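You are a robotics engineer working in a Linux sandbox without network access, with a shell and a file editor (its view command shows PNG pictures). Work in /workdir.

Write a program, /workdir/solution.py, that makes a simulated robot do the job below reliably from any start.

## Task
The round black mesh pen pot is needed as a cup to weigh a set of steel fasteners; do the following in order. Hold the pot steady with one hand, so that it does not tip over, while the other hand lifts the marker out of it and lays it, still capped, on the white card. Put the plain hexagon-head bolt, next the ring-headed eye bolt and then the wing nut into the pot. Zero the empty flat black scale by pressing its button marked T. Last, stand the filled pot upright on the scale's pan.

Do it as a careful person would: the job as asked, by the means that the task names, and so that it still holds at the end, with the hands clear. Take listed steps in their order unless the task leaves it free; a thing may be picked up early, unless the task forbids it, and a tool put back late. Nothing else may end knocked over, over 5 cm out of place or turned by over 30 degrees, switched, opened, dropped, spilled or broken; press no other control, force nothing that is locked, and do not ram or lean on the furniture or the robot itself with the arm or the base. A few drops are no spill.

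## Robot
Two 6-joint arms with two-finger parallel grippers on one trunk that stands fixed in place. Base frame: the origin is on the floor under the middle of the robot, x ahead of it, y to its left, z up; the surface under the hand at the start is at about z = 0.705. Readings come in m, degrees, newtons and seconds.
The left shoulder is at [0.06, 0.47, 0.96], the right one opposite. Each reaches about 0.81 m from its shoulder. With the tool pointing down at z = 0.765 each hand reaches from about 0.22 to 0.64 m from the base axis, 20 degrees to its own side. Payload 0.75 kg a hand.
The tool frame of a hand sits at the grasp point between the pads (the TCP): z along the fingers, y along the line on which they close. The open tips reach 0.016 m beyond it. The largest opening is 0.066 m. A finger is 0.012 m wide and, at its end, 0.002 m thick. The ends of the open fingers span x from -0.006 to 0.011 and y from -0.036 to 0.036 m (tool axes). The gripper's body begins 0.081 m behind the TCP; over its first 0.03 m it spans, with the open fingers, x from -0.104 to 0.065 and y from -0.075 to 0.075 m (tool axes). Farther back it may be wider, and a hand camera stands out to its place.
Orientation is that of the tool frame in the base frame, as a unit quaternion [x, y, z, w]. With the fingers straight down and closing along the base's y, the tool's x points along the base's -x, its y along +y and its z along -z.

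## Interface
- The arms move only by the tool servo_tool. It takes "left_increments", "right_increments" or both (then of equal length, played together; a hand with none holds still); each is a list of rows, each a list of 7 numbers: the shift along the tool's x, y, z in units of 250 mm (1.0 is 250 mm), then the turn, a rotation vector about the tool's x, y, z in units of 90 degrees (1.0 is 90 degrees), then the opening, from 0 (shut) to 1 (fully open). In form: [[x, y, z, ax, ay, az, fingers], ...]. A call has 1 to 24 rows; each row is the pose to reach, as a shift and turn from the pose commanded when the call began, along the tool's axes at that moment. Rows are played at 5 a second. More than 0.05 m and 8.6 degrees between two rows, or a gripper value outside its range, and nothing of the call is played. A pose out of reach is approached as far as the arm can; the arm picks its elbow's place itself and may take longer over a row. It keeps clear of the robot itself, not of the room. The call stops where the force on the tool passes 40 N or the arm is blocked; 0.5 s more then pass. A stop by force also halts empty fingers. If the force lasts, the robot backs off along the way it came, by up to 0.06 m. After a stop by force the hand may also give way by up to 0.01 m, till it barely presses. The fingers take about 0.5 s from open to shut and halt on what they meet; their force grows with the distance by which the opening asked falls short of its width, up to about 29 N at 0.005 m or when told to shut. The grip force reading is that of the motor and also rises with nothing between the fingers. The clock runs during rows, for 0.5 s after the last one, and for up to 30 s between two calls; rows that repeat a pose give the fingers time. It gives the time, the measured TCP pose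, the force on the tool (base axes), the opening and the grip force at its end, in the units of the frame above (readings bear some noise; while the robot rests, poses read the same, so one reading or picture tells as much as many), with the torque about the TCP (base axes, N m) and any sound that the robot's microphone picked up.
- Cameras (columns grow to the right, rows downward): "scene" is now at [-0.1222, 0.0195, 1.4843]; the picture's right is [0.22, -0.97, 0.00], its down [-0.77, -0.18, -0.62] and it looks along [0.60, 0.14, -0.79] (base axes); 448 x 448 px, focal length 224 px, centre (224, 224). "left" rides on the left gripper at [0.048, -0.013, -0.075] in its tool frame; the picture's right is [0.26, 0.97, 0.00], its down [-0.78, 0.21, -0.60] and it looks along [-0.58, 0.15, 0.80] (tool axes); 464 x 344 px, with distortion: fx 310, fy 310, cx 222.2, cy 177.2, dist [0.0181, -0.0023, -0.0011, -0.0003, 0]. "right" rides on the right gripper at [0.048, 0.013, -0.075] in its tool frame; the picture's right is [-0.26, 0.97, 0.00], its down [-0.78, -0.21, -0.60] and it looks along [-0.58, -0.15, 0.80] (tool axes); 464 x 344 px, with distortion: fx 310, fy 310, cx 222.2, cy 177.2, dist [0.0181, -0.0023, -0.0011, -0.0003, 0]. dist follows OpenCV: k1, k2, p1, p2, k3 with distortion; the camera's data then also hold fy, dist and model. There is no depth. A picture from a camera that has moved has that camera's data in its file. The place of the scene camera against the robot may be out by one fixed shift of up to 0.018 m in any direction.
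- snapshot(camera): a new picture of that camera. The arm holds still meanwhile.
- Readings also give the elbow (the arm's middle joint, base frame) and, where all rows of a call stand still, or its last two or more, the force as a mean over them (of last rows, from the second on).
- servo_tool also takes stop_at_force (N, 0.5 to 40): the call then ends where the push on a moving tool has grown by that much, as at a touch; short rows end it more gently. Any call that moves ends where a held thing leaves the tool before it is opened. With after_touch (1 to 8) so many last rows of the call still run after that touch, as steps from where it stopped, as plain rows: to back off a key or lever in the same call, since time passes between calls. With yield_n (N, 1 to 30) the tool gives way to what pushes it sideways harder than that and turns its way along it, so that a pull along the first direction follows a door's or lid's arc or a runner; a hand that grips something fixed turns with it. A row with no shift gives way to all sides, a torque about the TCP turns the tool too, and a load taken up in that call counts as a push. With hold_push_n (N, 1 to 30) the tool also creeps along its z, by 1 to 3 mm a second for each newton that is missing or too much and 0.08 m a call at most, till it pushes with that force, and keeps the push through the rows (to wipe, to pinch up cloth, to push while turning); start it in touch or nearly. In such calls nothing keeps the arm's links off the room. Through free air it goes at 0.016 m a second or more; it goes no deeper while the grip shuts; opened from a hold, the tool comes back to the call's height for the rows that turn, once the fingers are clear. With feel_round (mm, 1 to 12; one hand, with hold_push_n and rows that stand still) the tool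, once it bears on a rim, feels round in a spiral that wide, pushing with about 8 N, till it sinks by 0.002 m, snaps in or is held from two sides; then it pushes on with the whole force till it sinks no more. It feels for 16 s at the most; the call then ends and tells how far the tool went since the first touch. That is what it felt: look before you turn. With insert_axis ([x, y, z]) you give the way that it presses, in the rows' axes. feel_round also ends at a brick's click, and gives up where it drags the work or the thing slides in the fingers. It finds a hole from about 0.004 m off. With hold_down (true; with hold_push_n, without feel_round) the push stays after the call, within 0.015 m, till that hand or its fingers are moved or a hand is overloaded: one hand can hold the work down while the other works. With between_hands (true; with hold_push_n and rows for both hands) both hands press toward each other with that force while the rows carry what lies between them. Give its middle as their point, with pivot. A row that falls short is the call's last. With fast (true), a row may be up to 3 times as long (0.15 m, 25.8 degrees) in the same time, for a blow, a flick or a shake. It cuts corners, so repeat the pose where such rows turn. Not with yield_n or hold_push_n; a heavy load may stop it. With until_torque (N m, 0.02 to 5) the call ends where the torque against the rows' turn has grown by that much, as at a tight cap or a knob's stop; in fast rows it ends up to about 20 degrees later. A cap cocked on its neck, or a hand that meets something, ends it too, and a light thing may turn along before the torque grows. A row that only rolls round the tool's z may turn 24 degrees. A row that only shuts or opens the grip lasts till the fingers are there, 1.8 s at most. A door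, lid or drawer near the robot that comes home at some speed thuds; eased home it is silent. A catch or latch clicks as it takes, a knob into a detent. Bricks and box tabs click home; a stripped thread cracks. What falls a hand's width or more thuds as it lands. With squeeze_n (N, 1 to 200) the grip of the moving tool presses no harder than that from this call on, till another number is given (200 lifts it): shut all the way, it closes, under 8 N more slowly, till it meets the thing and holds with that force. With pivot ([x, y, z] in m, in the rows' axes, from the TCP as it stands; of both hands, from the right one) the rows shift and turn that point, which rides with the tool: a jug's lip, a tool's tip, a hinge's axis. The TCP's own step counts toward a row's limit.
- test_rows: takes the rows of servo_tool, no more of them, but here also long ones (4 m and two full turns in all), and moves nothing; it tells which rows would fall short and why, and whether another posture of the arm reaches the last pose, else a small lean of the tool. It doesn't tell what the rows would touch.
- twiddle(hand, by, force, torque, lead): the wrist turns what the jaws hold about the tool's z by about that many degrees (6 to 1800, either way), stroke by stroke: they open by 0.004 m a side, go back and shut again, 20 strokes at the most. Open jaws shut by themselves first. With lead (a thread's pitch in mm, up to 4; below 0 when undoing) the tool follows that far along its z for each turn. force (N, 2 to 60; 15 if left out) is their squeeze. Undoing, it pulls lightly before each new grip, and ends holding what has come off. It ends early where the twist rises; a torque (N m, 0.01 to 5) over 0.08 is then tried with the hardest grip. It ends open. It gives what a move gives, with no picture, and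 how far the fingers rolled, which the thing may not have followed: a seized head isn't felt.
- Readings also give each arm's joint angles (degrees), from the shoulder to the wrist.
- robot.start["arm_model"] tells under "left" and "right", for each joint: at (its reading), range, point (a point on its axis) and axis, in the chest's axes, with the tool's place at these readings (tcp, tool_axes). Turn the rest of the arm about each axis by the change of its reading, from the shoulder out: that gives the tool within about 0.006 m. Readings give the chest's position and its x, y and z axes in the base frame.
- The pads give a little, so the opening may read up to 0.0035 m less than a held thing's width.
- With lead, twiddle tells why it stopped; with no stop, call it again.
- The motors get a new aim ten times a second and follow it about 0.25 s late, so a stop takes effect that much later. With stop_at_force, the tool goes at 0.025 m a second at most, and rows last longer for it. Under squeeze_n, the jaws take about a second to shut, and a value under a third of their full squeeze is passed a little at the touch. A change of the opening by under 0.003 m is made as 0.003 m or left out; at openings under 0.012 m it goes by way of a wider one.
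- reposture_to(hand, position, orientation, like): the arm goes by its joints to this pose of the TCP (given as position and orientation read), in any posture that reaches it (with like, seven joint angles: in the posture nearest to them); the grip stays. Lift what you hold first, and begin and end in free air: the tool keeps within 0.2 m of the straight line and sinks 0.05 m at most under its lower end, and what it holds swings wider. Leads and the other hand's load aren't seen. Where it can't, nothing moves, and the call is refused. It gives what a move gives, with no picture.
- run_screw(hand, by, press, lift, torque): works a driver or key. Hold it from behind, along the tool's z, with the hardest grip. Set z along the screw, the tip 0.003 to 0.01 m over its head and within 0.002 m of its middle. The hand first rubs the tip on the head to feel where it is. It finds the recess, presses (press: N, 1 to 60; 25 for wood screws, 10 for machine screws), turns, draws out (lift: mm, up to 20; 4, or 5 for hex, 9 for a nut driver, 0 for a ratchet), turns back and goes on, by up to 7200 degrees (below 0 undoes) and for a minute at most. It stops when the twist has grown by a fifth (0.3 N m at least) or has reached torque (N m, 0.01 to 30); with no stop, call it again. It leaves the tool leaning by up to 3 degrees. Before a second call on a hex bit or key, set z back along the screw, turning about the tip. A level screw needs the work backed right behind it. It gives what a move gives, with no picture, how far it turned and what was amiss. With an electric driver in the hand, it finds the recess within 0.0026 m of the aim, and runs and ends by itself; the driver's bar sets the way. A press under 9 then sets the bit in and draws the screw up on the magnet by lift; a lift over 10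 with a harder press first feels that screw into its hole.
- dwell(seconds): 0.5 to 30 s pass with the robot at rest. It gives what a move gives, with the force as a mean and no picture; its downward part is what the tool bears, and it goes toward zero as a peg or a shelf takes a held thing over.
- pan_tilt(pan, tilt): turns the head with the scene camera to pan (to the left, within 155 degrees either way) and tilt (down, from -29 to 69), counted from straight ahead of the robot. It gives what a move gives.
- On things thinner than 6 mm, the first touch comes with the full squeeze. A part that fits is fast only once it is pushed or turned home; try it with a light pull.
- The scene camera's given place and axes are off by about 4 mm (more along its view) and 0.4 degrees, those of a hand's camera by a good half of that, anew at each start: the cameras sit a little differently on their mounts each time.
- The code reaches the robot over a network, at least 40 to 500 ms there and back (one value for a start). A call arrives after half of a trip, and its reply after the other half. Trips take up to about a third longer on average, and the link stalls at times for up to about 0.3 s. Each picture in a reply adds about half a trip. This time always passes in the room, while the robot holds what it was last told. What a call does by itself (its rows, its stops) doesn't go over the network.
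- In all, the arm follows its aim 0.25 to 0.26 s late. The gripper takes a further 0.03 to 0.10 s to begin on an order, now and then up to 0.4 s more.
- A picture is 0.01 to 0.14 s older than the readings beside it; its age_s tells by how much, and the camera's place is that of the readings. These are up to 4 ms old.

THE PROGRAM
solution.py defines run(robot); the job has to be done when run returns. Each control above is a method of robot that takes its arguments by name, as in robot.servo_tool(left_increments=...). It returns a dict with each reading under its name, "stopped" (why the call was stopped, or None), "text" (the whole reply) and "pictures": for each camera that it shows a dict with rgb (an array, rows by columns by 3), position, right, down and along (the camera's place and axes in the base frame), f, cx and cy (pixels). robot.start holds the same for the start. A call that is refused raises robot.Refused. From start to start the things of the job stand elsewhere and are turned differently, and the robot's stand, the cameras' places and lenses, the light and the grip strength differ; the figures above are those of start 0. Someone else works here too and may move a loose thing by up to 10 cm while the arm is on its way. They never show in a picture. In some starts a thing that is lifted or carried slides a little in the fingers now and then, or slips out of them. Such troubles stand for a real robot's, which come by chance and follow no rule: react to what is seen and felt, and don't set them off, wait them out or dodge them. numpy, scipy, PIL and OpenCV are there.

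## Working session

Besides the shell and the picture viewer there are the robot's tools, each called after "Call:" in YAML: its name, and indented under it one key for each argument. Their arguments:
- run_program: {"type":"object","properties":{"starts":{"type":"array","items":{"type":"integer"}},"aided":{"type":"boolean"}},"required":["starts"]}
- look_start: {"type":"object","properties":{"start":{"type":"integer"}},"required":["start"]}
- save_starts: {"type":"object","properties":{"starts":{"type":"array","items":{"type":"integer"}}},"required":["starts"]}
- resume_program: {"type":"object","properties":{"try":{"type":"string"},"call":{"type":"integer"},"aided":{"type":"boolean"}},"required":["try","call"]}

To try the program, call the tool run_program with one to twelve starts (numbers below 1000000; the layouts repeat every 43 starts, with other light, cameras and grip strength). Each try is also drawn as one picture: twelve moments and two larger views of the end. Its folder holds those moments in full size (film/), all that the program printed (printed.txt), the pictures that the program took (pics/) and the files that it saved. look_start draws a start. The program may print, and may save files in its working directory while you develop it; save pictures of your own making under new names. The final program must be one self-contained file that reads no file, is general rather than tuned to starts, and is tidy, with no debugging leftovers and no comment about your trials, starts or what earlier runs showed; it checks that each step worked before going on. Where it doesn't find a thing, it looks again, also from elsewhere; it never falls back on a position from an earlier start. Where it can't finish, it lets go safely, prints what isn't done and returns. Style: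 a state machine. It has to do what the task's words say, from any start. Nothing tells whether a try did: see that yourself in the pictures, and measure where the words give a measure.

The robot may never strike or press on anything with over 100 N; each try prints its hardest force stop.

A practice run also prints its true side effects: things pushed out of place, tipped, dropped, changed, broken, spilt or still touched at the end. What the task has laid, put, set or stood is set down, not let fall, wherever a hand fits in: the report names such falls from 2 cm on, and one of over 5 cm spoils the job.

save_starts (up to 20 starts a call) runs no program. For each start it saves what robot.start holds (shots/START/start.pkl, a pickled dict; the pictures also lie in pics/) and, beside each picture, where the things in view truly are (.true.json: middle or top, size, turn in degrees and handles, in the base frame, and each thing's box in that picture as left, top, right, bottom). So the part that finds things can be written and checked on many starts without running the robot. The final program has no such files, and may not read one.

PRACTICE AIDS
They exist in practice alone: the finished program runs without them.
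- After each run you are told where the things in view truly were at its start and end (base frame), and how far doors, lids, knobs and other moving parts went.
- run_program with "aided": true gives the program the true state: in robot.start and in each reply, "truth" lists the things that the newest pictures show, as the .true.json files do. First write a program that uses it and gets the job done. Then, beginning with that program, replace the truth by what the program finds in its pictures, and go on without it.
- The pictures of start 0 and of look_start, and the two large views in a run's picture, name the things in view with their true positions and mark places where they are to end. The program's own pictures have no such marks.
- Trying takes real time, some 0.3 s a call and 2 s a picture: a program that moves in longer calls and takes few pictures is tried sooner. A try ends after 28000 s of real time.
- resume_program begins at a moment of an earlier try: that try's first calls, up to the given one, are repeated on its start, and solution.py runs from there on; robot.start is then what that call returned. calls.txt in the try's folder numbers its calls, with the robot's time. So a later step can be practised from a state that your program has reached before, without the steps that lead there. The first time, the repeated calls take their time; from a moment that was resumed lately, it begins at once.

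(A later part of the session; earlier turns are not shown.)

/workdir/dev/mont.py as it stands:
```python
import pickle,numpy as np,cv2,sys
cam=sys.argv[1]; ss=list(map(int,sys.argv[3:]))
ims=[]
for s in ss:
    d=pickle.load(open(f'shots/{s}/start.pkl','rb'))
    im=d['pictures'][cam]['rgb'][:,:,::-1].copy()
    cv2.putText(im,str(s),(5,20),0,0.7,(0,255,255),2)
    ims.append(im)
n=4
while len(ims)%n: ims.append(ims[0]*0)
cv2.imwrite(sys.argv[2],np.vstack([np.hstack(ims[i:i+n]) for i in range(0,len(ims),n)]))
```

View /workdir/dev/m0.png

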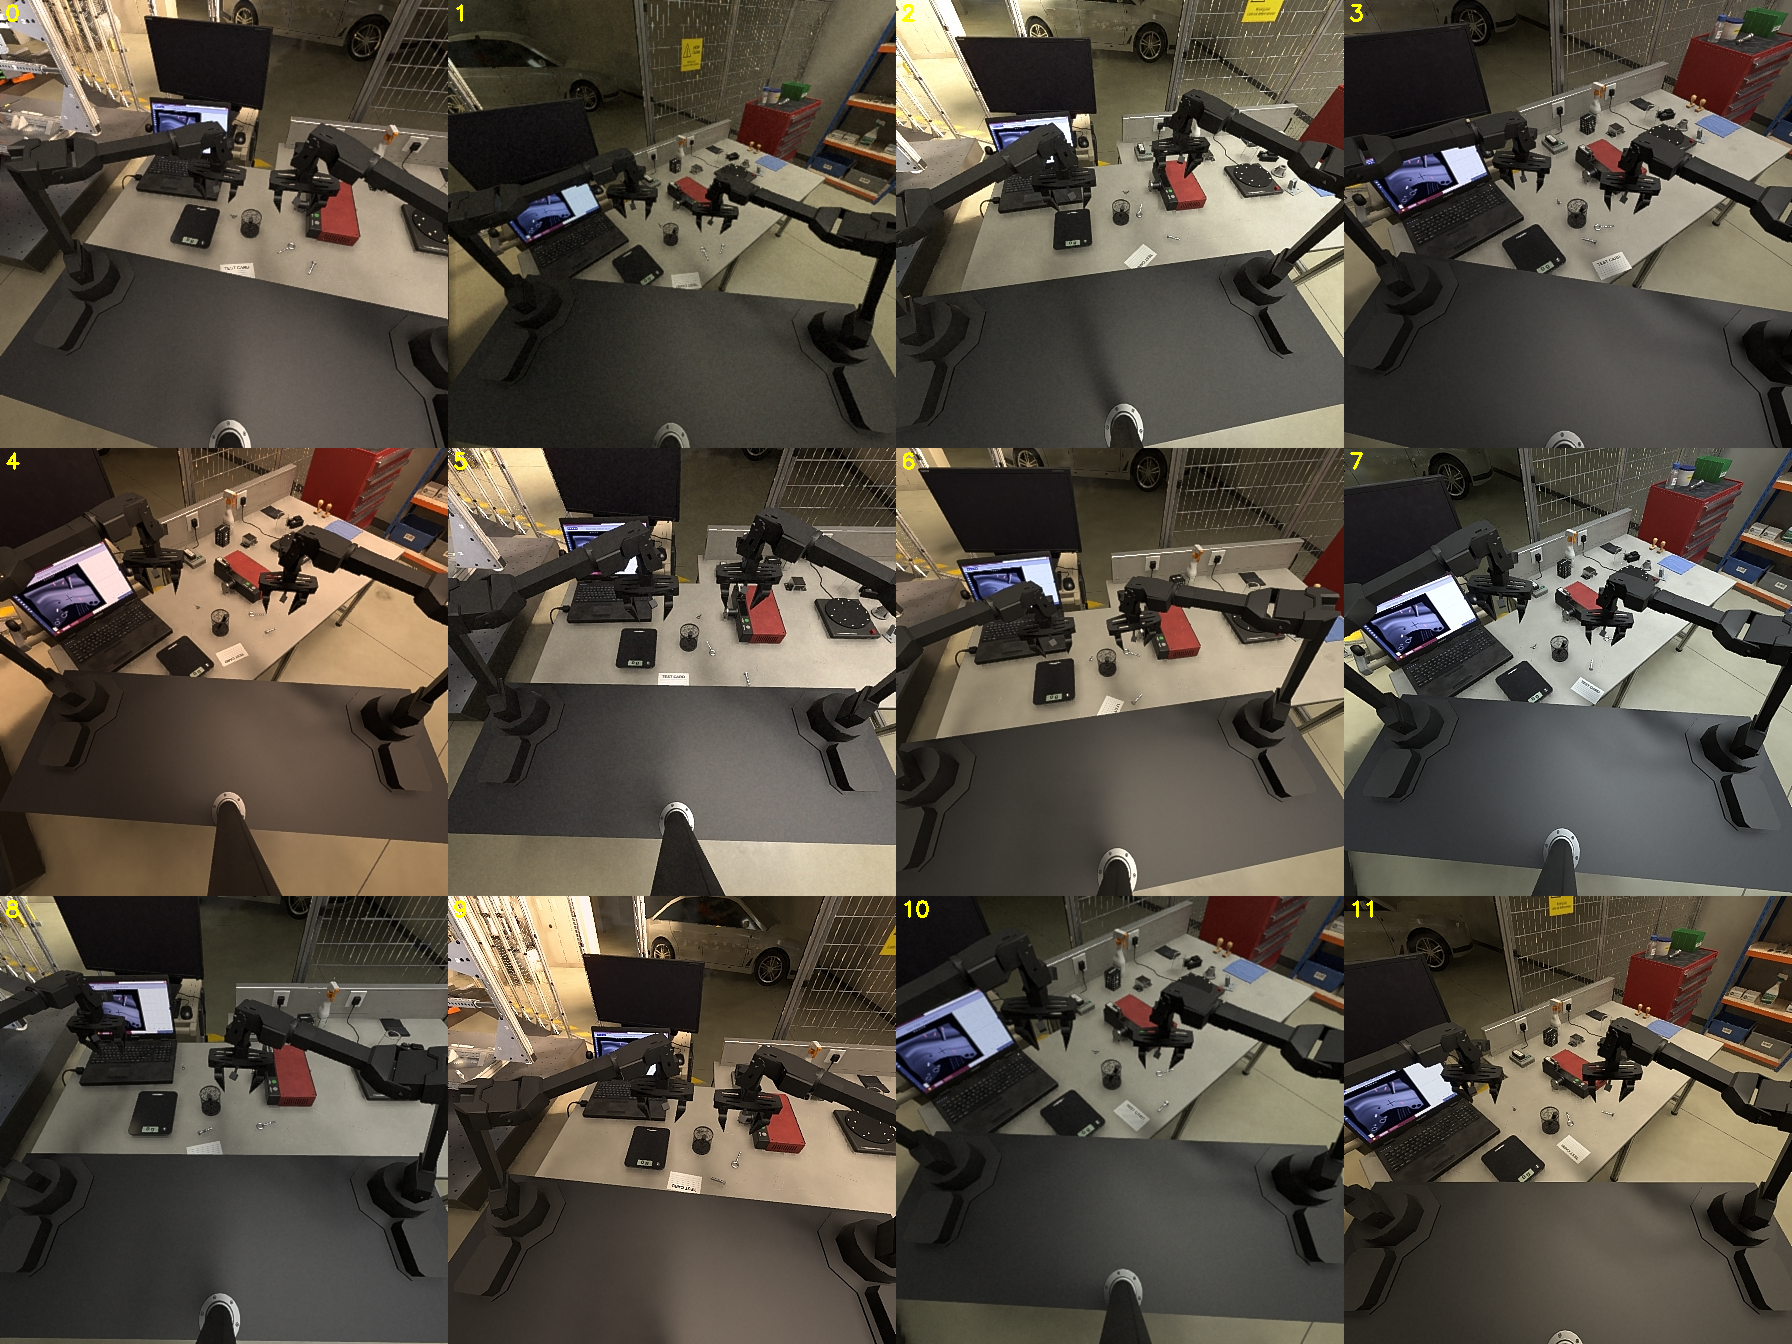

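```bash
cd /workdir; python3 dev/mont.py left dev/m1.png 0 1 2 3 4 5 6 7 8 9 10 11; python3 dev/mont.py right dev/m2.png 0 1 2 3 4 5 6 7 8 9 10 11
```

```text
(no output)
```

View /workdir/dev/m1.png

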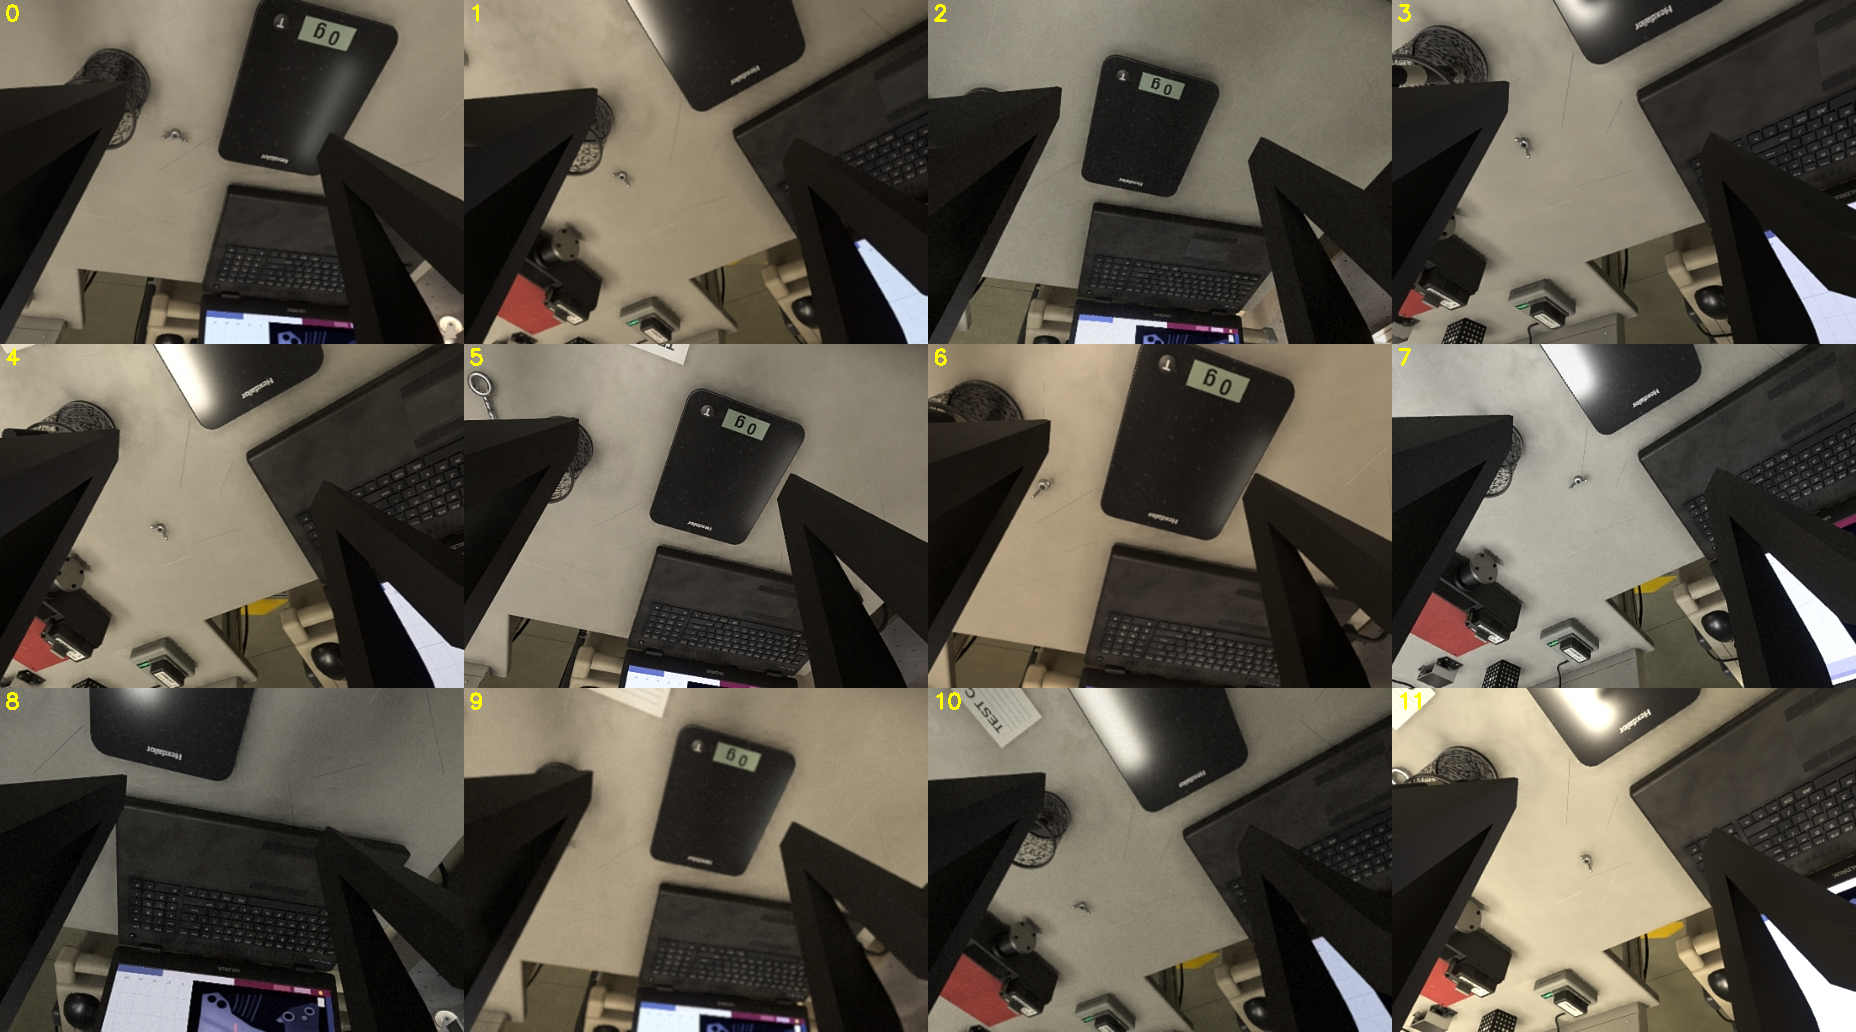

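View /workdir/dev/m2.png

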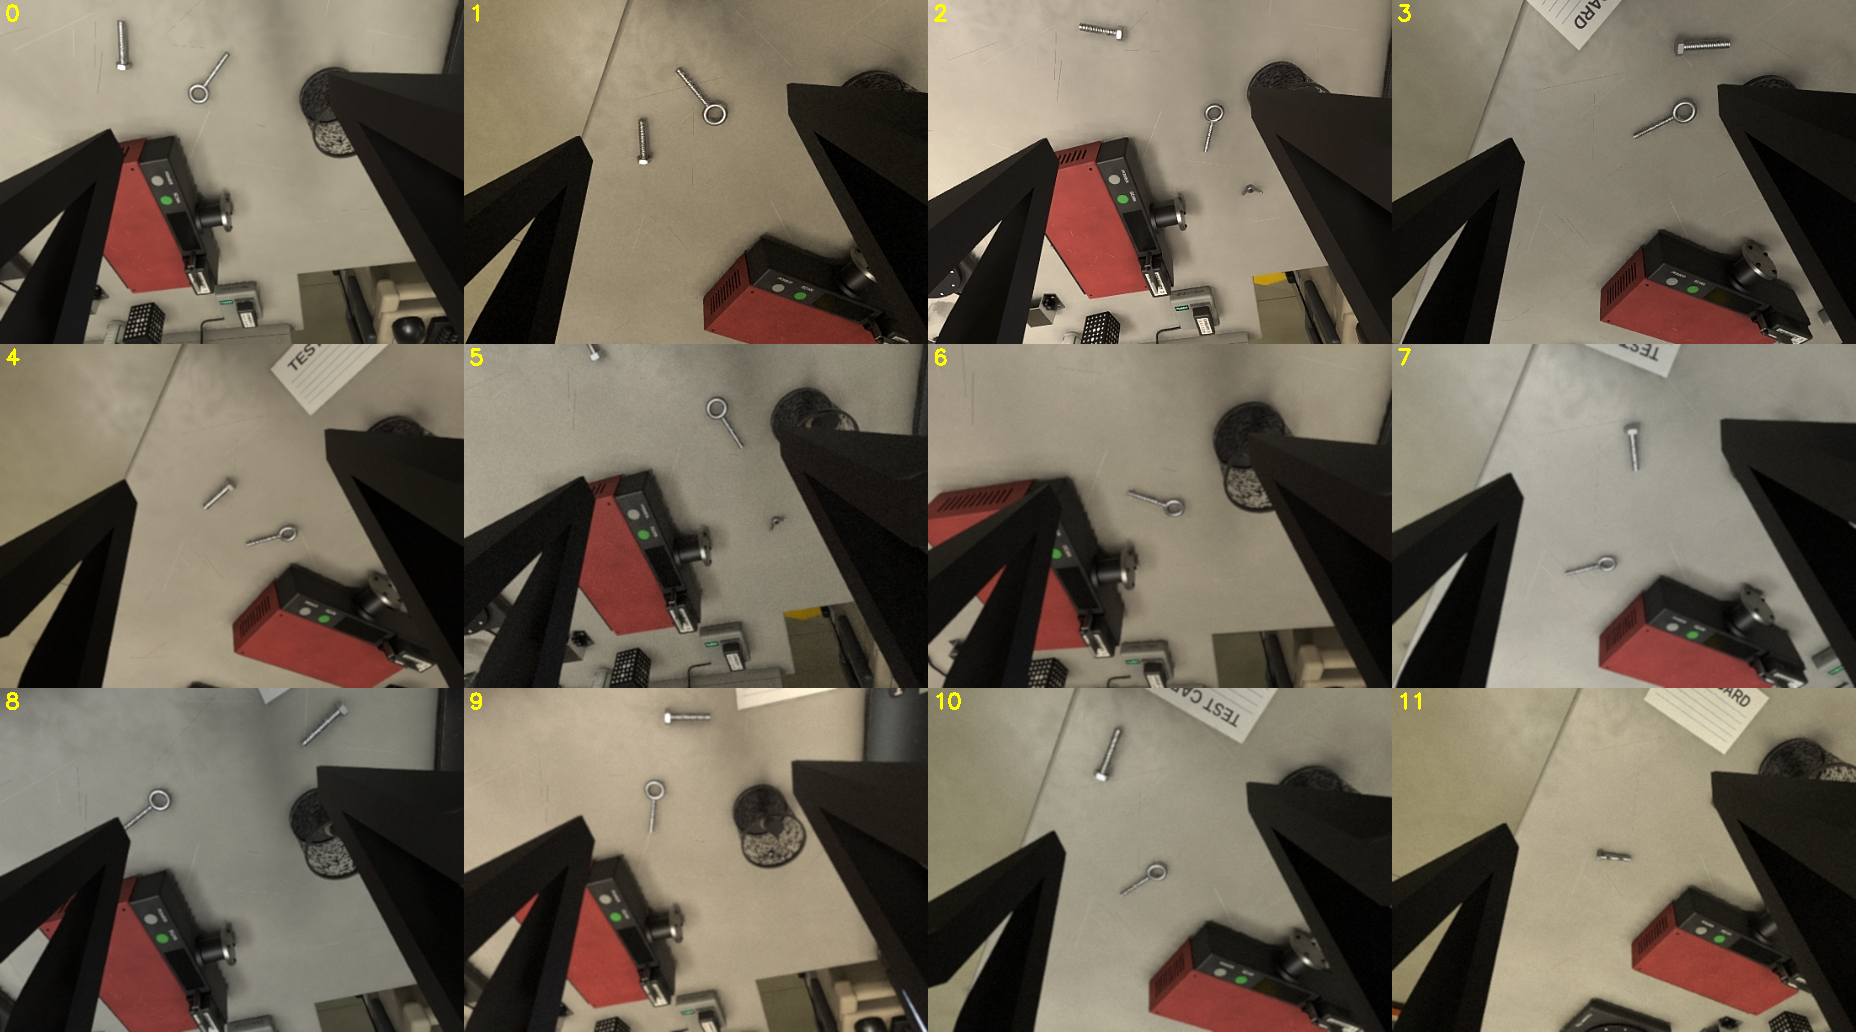

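```bash
cd /workdir; cat > dev/zoom.py <<'E'
import cv2,sys
im=cv2.imread(sys.argv[1]); x0,y0,x1,y1,k=map(int,sys.argv[3:8])
g=float(sys.argv[8]) if len(sys.argv)>8 else 1
im=((im[y0:y1,x0:x1]/255.)**g*255).astype('uint8')
cv2.imwrite(sys.argv[2],cv2.resize(im,None,fx=k,fy=k,interpolation=cv2.INTER_CUBIC))
E
cat > dev/err0.py <<'E'
import json,pickle,numpy as np,cv2
from scipy.spatial.transform import Rotation as Rot
from scipy.optimize import least_squares
np.set_printoptions(precision=1,suppress=True,linewidth=200)
for cam in ['left','right']:
  for s in range(0,43):
    d=pickle.load(open(f'shots/{s}/start.pkl','rb'))
    p=d['pictures'][cam]
    R=np.array([p['right'],p['down'],p['along']]).T
    K=np.array([[p['f'],0,p['cx']],[0,p['fy'],p['cy']],[0,0,1]])
    P=[];U=[];N=[]
    for t in json.load(open(f'shots/{s}/pics/000_{cam}.true.json'))['things']:
        if 'box' in t and t['name'] in ['bolt','eye bolt','wing nut','parts scale tare button','scanner power key','scanner scan key','laptop enter key']:
            b=t['box']
            if min(b[:2])<2 or b[2]>461 or b[3]>341: continue
            P.append(t['centre']);U.append([(b[0]+b[2])/2,(b[1]+b[3])/2]);N.append(t['name'])
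    if len(P)<1: continue
    P=np.array(P);U=np.array(U)
    def pr(x):
        Rr=Rot.from_rotvec(x[:3]).as_matrix()@R
        Q=(P-p['position'])@Rr
        return cv2.projectPoints(Q,np.zeros(3),np.zeros(3),K,p['dist'])[0][:,0]
    e0=pr(np.zeros(3))-U
    if len(P)>=2:
        r=least_squares(lambda x:(pr(x)-U).ravel(),np.zeros(3))
        print(cam,s,len(P),'mean px err',e0.mean(0),'rot',np.degrees(r.x),'res',np.abs(r.fun).max().round(1),'f',p['f'],p['cx'],p['cy'],d[cam+'_joint angles'])
    else: print(cam,s,len(P),'mean px err',e0.mean(0))
E
python3 dev/err0.py
```

```text
left 0 2 mean px err [-5.7 14.5] rot [ 0.1 -2.4 -1.1] res 0.0 f 310.0 222.2 177.2 [50.5, 9.8, 0.0, 84.8, 0.0, 86.0, 50.5]
left 1 1 mean px err [ 5.5 -3.3]
left 2 1 mean px err [6.4 8.8]
left 3 2 mean px err [17.  18.8] rot [ 2.6 -3.   2.1] res 1.1 f 310.0 222.2 177.2 [40.4, 7.3, 0.0, 90.3, 0.0, 83.1, 40.3]
left 4 2 mean px err [-0.5 -8.2] rot [-0.5  1.5 -0.2] res 3.8 f 310.0 222.2 177.2 [39.9, 4.8, 0.0, 84.6, 0.1, 91.3, 39.9]
left 5 2 mean px err [2.2 4.3] rot [-2.1  0.6  6.9] res 3.2 f 310.0 222.2 177.2 [60.6, 18.5, 0.0, 64.6, 0.0, 97.8, 60.5]
left 6 2 mean px err [ 1.1 -6.2] rot [-1.   1.   2.6] res 0.7 f 310.0 222.2 177.2 [52.6, 20.5, 0.0, 75.7, 0.0, 84.6, 52.5]
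left 7 1 mean px err [12.2 10.3]
left 8 1 mean px err [-11.2   2.6]
left 9 2 mean px err [-0.1 -3.7] rot [ 0.7  0.6 -1.8] res 1.2 f 310.0 222.2 177.2 [60.5, 17.5, 0.0, 63.5, 0.1, 99.6, 60.4]
left 10 1 mean px err [  2.8 -14.2]
left 11 2 mean px err [-10.2   8.5] rot [ 0.3 -1.  -3. ] res 0.7 f 310.0 222.2 177.2 [38.9, 0.2, 0.0, 92.3, -0.1, 88.1, 38.8]
left 12 1 mean px err [ -5.3 -16.3]
left 13 1 mean px err [-1.3  3.4]
left 14 1 mean px err [-5.6  2.9]
left 15 2 mean px err [10.9 13.8] rot [ 3.9 -1.9 -2.5] res 0.8 f 310.0 222.2 177.2 [49.7, 4.0, 0.0, 81.1, 0.0, 95.5, 49.6]
left 17 2 mean px err [-5.3 -4.7] rot [-1.7 -0.2  1. ] res 0.5 f 310.0 222.2 177.2 [36.0, 9.3, 0.0, 87.3, 0.1, 84.2, 35.9]
left 19 2 mean px err [14.7  2.6] rot [ 1.9 -0.1  1.5] res 0.5 f 310.0 222.2 177.2 [41.9, 12.7, 0.0, 80.3, 0.0, 87.7, 41.8]
left 20 2 mean px err [-11.5 -19.6] rot [-3.1  2.4  0.7] res 0.9 f 310.0 222.2 177.2 [29.6, 12.3, 0.0, 82.8, 0.1, 85.5, 29.5]
left 21 1 mean px err [-2.3 25.9]
left 22 1 mean px err [-11.1   2. ]
left 24 1 mean px err [-6.5  2.8]
left 25 1 mean px err [  5.7 -10. ]
left 26 1 mean px err [ 2.8 -4.1]
left 27 2 mean px err [ 20.2 -12. ] rot [2.9 2.7 0.8] res 0.1 f 310.0 222.2 177.2 [49.4, 2.5, 0.0, 78.4, 0.0, 99.8, 49.3]
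left 28 2 mean px err [-6.5 -3. ] rot [ 1.8  1.2 -5.7] res 0.5 f 310.0 222.2 177.2 [33.7, 5.2, 0.0, 83.7, 0.0, 91.7, 33.6]
left 29 1 mean px err [-5.3  2.3]
left 30 1 mean px err [ 7.9 -2.7]
left 31 1 mean px err [16.8 10.7]
left 32 2 mean px err [ 8.6 13.6] rot [ 2.3 -2.1 -1.1] res 2.6 f 310.0 222.2 177.2 [50.9, 12.0, 0.0, 73.1, 0.0, 95.6, 50.8]
left 33 1 mean px err [ 8.4 10.3]
left 34 1 mean px err [17.7  5.3]
left 35 2 mean px err [-4.1 -8. ] rot [-1.6  0.6  1. ] res 1.0 f 310.0 222.2 177.2 [41.0, 8.9, 0.0, 79.9, 0.1, 91.8, 40.9]
left 36 1 mean px err [-4.7 -3.6]
left 37 1 mean px err [1.3 3.4]
left 38 1 mean px err [8.9 6.4]
left 39 1 mean px err [-10.9  11.7]
left 40 1 mean px err [-7.1  2.2]
left 42 1 mean px err [-23.8  -0.8]
right 0 4 mean px err [ 8.  14.3] rot [-0.3 -2.1  2.5] res 2.0 f 310.0 222.2 177.2 [61.1, 22.0, 0.0, 59.7, 0.1, 99.1, 61.1]
right 1 3 mean px err [-14.5  -9.6] rot [-0.2  1.7 -3.6] res 1.3 f 310.0 222.2 177.2 [53.4, 23.7, 0.0, 70.7, -0.1, 86.4, 53.4]
right 2 5 mean px err [-9.1 -5.9] rot [-0.8  1.2 -1.4] res 2.5 f 310.0 222.2 177.2 [39.4, 2.9, 0.0, 81.5, 0.0, 96.4, 39.3]
right 3 3 mean px err [ 3.5 -1.9] rot [0.7 0.2 0.1] res 1.9 f 310.0 222.2 177.2 [54.1, 27.1, 0.0, 65.2, 0.0, 88.4, 53.9]
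right 4 2 mean px err [ 6.4 -3.7] rot [1.3 0.4 0.4] res 0.7 f 310.0 222.2 177.2 [51.9, 16.9, 0.0, 75.1, 0.0, 88.9, 51.8]
right 5 4 mean px err [-11.2   2.7] rot [-0.9 -0.2 -2.4] res 1.6 f 310.0 222.2 177.2 [50.4, 8.6, 0.0, 77.1, 0.0, 95.0, 50.3]
right 6 2 mean px err [ 5.8 15.1] rot [-2.1 -1.8  3.7] res 1.5 f 310.0 222.2 177.2 [51.5, 15.0, 0.0, 83.7, 0.1, 82.0, 51.4]
right 7 3 mean px err [13.8 -4.4] rot [2.2 0.3 1.4] res 1.9 f 310.0 222.2 177.2 [53.4, 23.7, 0.0, 70.7, -0.1, 86.4, 53.3]
right 8 4 mean px err [ -3.1 -18.3] rot [ 1.8  2.5 -3. ] res 2.4 f 310.0 222.2 177.2 [62.2, 27.3, 0.0, 59.2, 0.0, 94.3, 62.2]
right 9 5 mean px err [-0.7 -4.4] rot [ 0.9  0.4 -1.5] res 1.4 f 310.0 222.2 177.2 [59.9, 10.8, 0.0, 75.2, 0.0, 94.7, 59.7]
right 10 3 mean px err [-3.  -5.9] rot [ 1.   0.8 -1.9] res 2.1 f 310.0 222.2 177.2 [53.8, 26.1, 0.0, 66.9, 0.0, 87.9, 53.7]
right 11 1 mean px err [-7.7  7.1]
right 12 4 mean px err [ 3.7 -2.3] rot [0.3 0.4 0.9] res 2.2 f 310.0 222.2 177.2 [39.1, 1.8, 0.0, 82.0, 0.0, 96.8, 39.1]
right 13 2 mean px err [-9.3 -6.1] rot [-0.3  1.2 -2.1] res 1.4 f 310.0 222.2 177.2 [52.7, 20.9, 0.0, 63.8, 0.0, 96.0, 52.7]
right 14 3 mean px err [-5.2 -7.7] rot [ 0.1  1.5 -1. ] res 1.1 f 310.0 222.2 177.2 [53.4, 24.0, 0.0, 70.2, 0.1, 86.5, 53.2]
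right 15 3 mean px err [ 3.5 -3.8] rot [-1.   1.2  2.5] res 0.5 f 310.0 222.2 177.2 [54.5, 29.2, 0.0, 56.5, 0.0, 95.1, 54.4]
right 16 3 mean px err [ -1.5 -22.9] rot [ 1.5  3.7 -1.6] res 0.8 f 310.0 222.2 177.2 [39.5, 2.7, 0.0, 86.4, -0.1, 91.5, 39.4]
right 17 3 mean px err [-4.1 -6.2] rot [ 1.1  0.9 -2.2] res 1.3 f 310.0 222.2 177.2 [52.3, 19.0, 0.0, 77.9, -0.1, 83.8, 52.2]
right 18 4 mean px err [ 1.6 -2. ] rot [ 2.4 -0.4 -3.5] res 1.1 f 310.0 222.2 177.2 [59.7, 8.5, 0.0, 76.0, 0.0, 96.3, 59.6]
right 19 2 mean px err [-4.6 -5.6] rot [-3.9  1.9  4.6] res 0.5 f 310.0 222.2 177.2 [60.2, 15.0, 0.0, 70.7, 0.0, 94.9, 60.1]
right 20 3 mean px err [12.6  3.9] rot [ 1.1 -1.   2. ] res 1.2 f 310.0 222.2 177.2 [54.4, 29.4, 0.0, 54.1, 0.0, 97.2, 54.3]
right 21 3 mean px err [  5.9 -12.4] rot [ 2.7  1.1 -1.4] res 1.5 f 310.0 222.2 177.2 [56.7, 41.5, 0.0, 36.5, 0.0, 103.0, 56.5]
right 22 3 mean px err [11.3 -7.4] rot [1.6 1.  1.6] res 0.5 f 310.0 222.2 177.2 [54.4, 29.2, 0.0, 55.5, 0.1, 96.1, 54.2]
right 23 4 mean px err [ 8.9 -6.7] rot [-0.3  0.9  4. ] res 2.9 f 310.0 222.2 177.2 [59.8, 8.9, 0.0, 74.0, -0.1, 97.7, 59.7]
right 24 4 mean px err [ 4.7 -3.4] rot [0.9 0.4 0.4] res 1.7 f 310.0 222.2 177.2 [39.3, 2.0, 0.0, 86.6, 0.0, 92.0, 39.2]
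right 25 3 mean px err [-9.6  4.9] rot [ 0.3 -1.6 -4.7] res 1.0 f 310.0 222.2 177.2 [54.8, 31.3, 0.0, 51.5, 0.0, 98.0, 54.8]
right 26 4 mean px err [-1.   1.9] rot [-0.8 -0.2  0.6] res 0.9 f 310.0 222.2 177.2 [54.1, 27.2, 0.0, 65.2, 0.1, 88.5, 53.9]
right 27 4 mean px err [8.4 0.7] rot [ 0.2 -0.3  2. ] res 1.4 f 310.0 222.2 177.2 [61.7, 25.3, 0.0, 55.9, 0.0, 99.5, 61.6]
right 28 2 mean px err [ 8.7 -0.4] rot [ 2.3 -0.3 -0.5] res 0.3 f 310.0 222.2 177.2 [60.7, 18.7, 0.0, 63.3, 0.0, 98.7, 60.6]
right 29 4 mean px err [ 3.5 -6.6] rot [0.3 1.3 1.3] res 1.8 f 310.0 222.2 177.2 [53.5, 24.7, 0.0, 60.8, 0.0, 95.2, 53.4]
right 30 2 mean px err [-0.6 16.2] rot [-4.2 -0.1  5.5] res 0.3 f 310.0 222.2 177.2 [42.7, 16.2, 0.0, 82.2, 0.1, 82.4, 42.5]
right 31 4 mean px err [-6.3  1. ] rot [-0.1 -0.4 -2.1] res 3.2 f 310.0 222.2 177.2 [57.6, 46.1, 0.0, 32.1, 0.0, 102.7, 57.4]
right 32 3 mean px err [4.7 2.7] rot [ 2.  -0.8 -1.5] res 2.1 f 310.0 222.2 177.2 [54.1, 27.4, 0.0, 59.8, 0.0, 93.7, 53.9]
right 33 3 mean px err [-9.3  1. ] rot [ 0.1 -0.6 -3.1] res 2.3 f 310.0 222.2 177.2 [55.5, 33.7, 0.0, 54.3, 0.0, 92.9, 55.4]
right 34 3 mean px err [  4.5 -17.8] rot [1.5 2.7 0.3] res 1.7 f 310.0 222.2 177.2 [52.6, 20.3, 0.0, 75.8, 0.0, 84.6, 52.5]
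right 35 4 mean px err [-3.4 11.9] rot [-1.5 -1.8  0.2] res 2.4 f 310.0 222.2 177.2 [53.9, 26.0, 0.0, 66.9, 0.0, 87.7, 53.8]
right 36 2 mean px err [1.2 5.9] rot [-0.2 -1.   0.3] res 1.0 f 310.0 222.2 177.2 [51.8, 16.3, 0.0, 71.4, 0.0, 93.0, 51.7]
right 37 4 mean px err [ -9.5 -18. ] rot [ 1.3  2.7 -4.5] res 1.9 f 310.0 222.2 177.2 [54.6, 29.4, 0.0, 61.6, 0.0, 89.9, 54.4]
right 38 4 mean px err [-9.8 14.2] rot [-0.7 -2.6 -3.4] res 1.6 f 310.0 222.2 177.2 [59.9, 10.9, 0.0, 75.3, 0.1, 94.6, 59.8]
right 39 3 mean px err [ -2.9 -18. ] rot [ 2.1  2.2 -3.1] res 3.2 f 310.0 222.2 177.2 [55.3, 32.7, 0.0, 56.0, 0.0, 92.1, 55.2]
right 40 2 mean px err [-14.  -4.] rot [ 0.3  0.9 -4.2] res 0.2 f 310.0 222.2 177.2 [60.1, 13.3, 0.0, 72.7, 0.1, 94.8, 60.0]
right 41 2 mean px err [11.9  0. ] rot [1.  0.  2.2] res 0.0 f 310.0 222.2 177.2 [53.3, 23.4, 0.0, 66.8, -0.1, 90.4, 53.2]
right 42 3 mean px err [-4.5 -1.5] rot [-2.6  0.8  1.7] res 1.5 f 310.0 222.2 177.2 [53.4, 24.4, 0.0, 69.7, 0.1, 86.8, 53.3]
```

```bash
cd /workdir; cat > dev/ortho.py <<'E'
import pickle,numpy as np,cv2,sys,json
def ortho(p,z,x0,x1,y0,y1,res):
    xs=np.arange(x1,x0,-res); ys=np.arange(y1,y0,-res)
    X,Y=np.meshgrid(xs,ys,indexing='ij')
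    P=np.stack([X,Y,np.full_like(X,z)],-1)-p['position']
    R=np.array([p['right'],p['down'],p['along']]).T
    Q=P@R
    u=p['f']*Q[...,0]/Q[...,2]+p['cx']; v=p['f']*Q[...,1]/Q[...,2]+p['cy']
    return cv2.remap(p['rgb'][:,:,::-1],u.astype('f4')-.5,v.astype('f4')-.5,cv2.INTER_CUBIC)
if __name__=='__main__':
    ims=[]
    for s,z in [(5,0.833),(5,0.705),(3,0.833),(3,0.705)]:
        d=pickle.load(open(f'shots/{s}/start.pkl','rb'))
        im=ortho(d['pictures']['scene'],z,-0.1,0.9,-0.7,0.7,0.0016)
        for x in np.arange(0,0.9,0.1):
            r=int((0.9-x)/0.0016); cv2.line(im,(0,r),(1000,r),(0,255,255),1); cv2.putText(im,f'{x:.1f}',(0,r),0,0.5,(0,255,255))
        for y in np.arange(-0.6,0.7,0.1):
            c=int((0.7-y)/0.0016); cv2.line(im,(c,0),(c,1000),(0,255,255),1); cv2.putText(im,f'{y:.1f}',(c,15),0,0.5,(0,255,255))
        ims.append(im)
    cv2.imwrite('dev/o.png',np.vstack([np.hstack(ims[:2]),np.hstack(ims[2:])]))
E
python3 dev/ortho.py
```

```text
(no output)
```

View /workdir/dev/o.png

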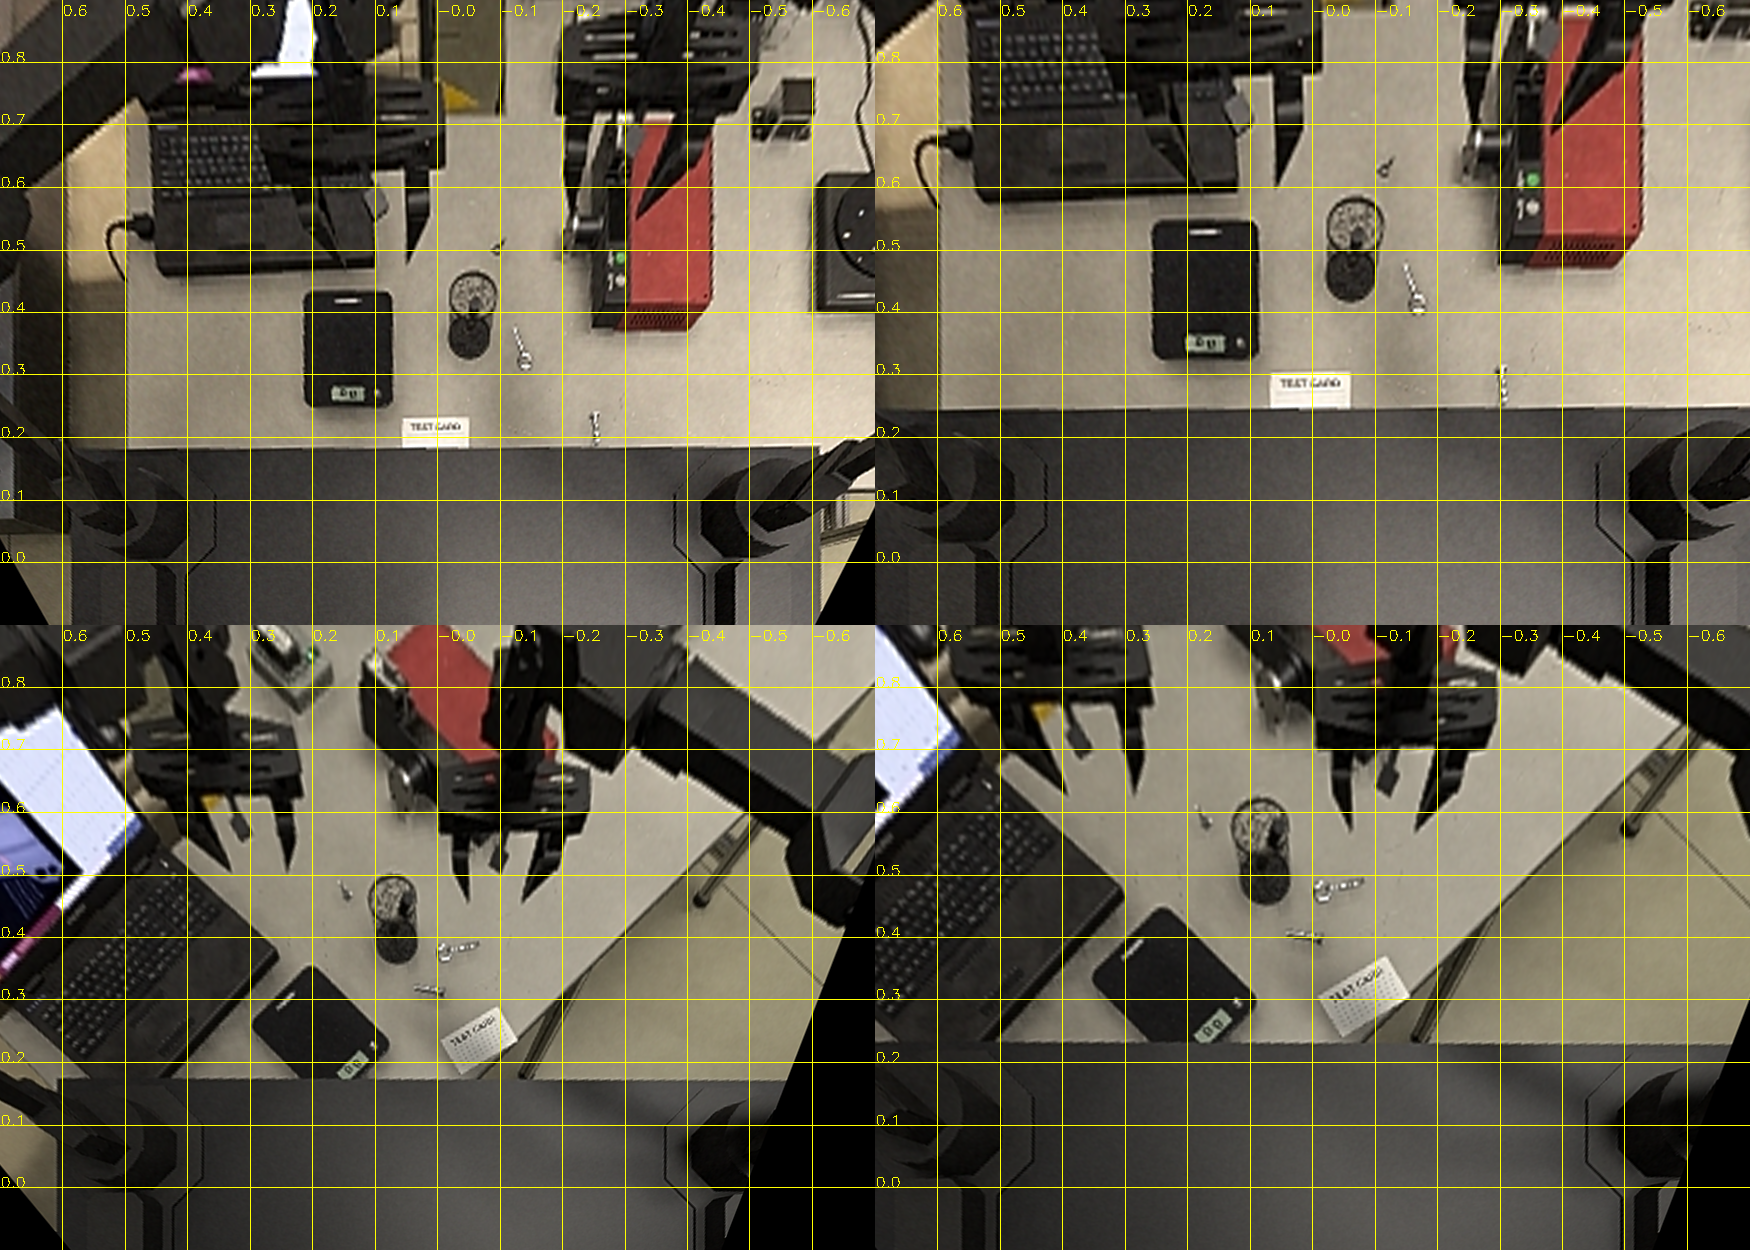

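```bash
cd /workdir; cat > dev/xlib.py <<'E'
import numpy as np, pickle, cv2
from scipy.spatial.transform import Rotation as Rot
np.set_printoptions(precision=4,suppress=True,linewidth=200)
LOG=[]
def frame(z,xhint):
    z=np.array(z,float);z/=np.linalg.norm(z)
    x=np.array(xhint,float);x-=z*(x@z);x/=np.linalg.norm(x)
    return np.array([x,np.cross(z,x),z]).T
def down(yaw,pitch=0,roll=0):
    return Rot.from_euler('z',yaw,degrees=True).as_matrix()@np.diag([-1.,1,-1])@Rot.from_euler('yx',[-pitch,roll],degrees=True).as_matrix()
class X:
    def __init__(s,robot):
        s.r=robot;s.last=robot.start
        s.cmd={h:s.meas(h) for h in('left','right')}
        s.g={h:1.0 for h in s.cmd}
        LOG.append(('start',robot.start,None))
    def meas(s,h):
        return np.array(s.last[h+'_position']),Rot.from_quat(s.last[h+'_orientation']).as_matrix()
    def rows(s,h,p,R,g,n):
        p0,R0=s.cmd[h]
        d=R0.T@(np.array(p)-p0);w=Rot.from_matrix(R0.T@R).as_rotvec()
        return d,w
    def go(s,goals,step=0.03,turn=7,hold=1,say=True,**kw):
        n=1
        for h,(p,R,g) in goals.items():
            d,w=s.rows(h,p,R,g,0)
            n=max(n,int(np.ceil(np.linalg.norm(d)/step)),int(np.ceil(np.degrees(np.linalg.norm(w))/turn)))
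        while n>0:
            k=min(n,24-hold);a={};new={}
            for h,(p,R,g) in goals.items():
                d,w=s.rows(h,p,R,g,0)
                rows=[[*(d*i/n/0.25),*(np.degrees(w)*i/n/90),g] for i in range(1,k+1)]
                rows+=[rows[-1]]*hold
                a[h+'_increments']=[[float(v) for v in r] for r in rows]
                p0,R0=s.cmd[h];new[h]=(p0+R0@d*k/n,R0@Rot.from_rotvec(w*k/n).as_matrix())
            s.last=s.r.servo_tool(**a,**kw);s.cmd.update(new);n-=k
            LOG.append(('go',s.last,dict(s.cmd)))
            if s.last['stopped']:print('STOP',s.last['stopped']);break
        if say:
          for h in goals:
            p,R=s.meas(h);p0,R0=s.cmd[h]
            print(h,'cmd',p0,'err mm',((p-p0)*1e3).round(1),'rot',np.degrees(Rot.from_matrix(R@R0.T).as_rotvec()).round(1),'F',s.last[h+'_ft_force'],'w',s.last[h+'_width'],'q',s.last[h+'_joint angles'],'pics',list(s.last.get('pictures',{})),'t',s.last['clock'])
        return s.last
    def snap(s,c):
        r=s.r.snapshot(camera=c);LOG.append(('snap',r,dict(s.cmd)));return r
    def save(s):
        pickle.dump(LOG,open('log.pkl','wb'))
E
cat > dev/x1.py <<'E'
def run(robot):
    x=X(robot)
    r=x.go({'left':([0.36,0.14,0.92],down(0),1.0),'right':([0.33,-0.12,0.98],down(0),1.0)})
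    print(r['text']); print({k:v for k,v in r.items() if k not in('pictures','text')})
    r=x.snap('left');print(r['text']);print(list(r))
    # right camera looks level toward +y
    x.go({'right':([0.36,-0.04,0.90],down(90,54),1.0)})
    x.snap('right');x.snap('scene')
    x.go({'left':([0.36,0.14,0.92],down(-90),1.0)})
    x.snap('right');x.snap('scene')
    x.go({'left':([0.36,0.14,0.92],down(-90),0.0)},hold=4)
    x.snap('right');x.snap('left')
    x.go({'left':([0.36,0.14,0.92],down(-90),0.3)},hold=4)
    x.snap('right');x.snap('left')
    x.go({'left':([0.36,0.14,0.92],down(-90),0.6)},hold=4)
    x.snap('left')
    x.go({'right':([0.33,-0.2,0.98],down(45,0),1.0),'left':([0.36,0.14,0.92],down(-45),1.0)})
    x.go({'left':([0.43,0.09,0.90],down(-45,-10),1.0)});x.snap('left')
    x.go({'left':([0.43,0.07,0.90],down(-45,-25),1.0)});x.snap('left')
    x.go({'left':([0.36,0.26,0.85],down(-45,-25),1.0)});x.snap('left')
    x.go({'left':([0.334,0.225,0.76],down(-45,0),0.0)});x.snap('left')
    x.go({'left':([0.36,0.26,0.95],down(-45,0),1.0)})
    x.go({'right':([0.42,0.02,0.88],down(50,10),1.0)});x.snap('right')
    x.go({'right':([0.35,-0.15,0.88],down(50,-20),1.0)});x.snap('right')
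    x.go({'right':([0.324,-0.207,0.76],down(50,0),1.0)});x.snap('right')
    x.go({'right':([0.39,-0.109,0.76],down(50,0),1.0)});x.snap('right')
    x.go({'right':([0.30,-0.109,0.95],down(50,0),1.0)})
    x.save()
E
cat dev/xlib.py dev/x1.py > solution.py
```

```text
(no output)
```

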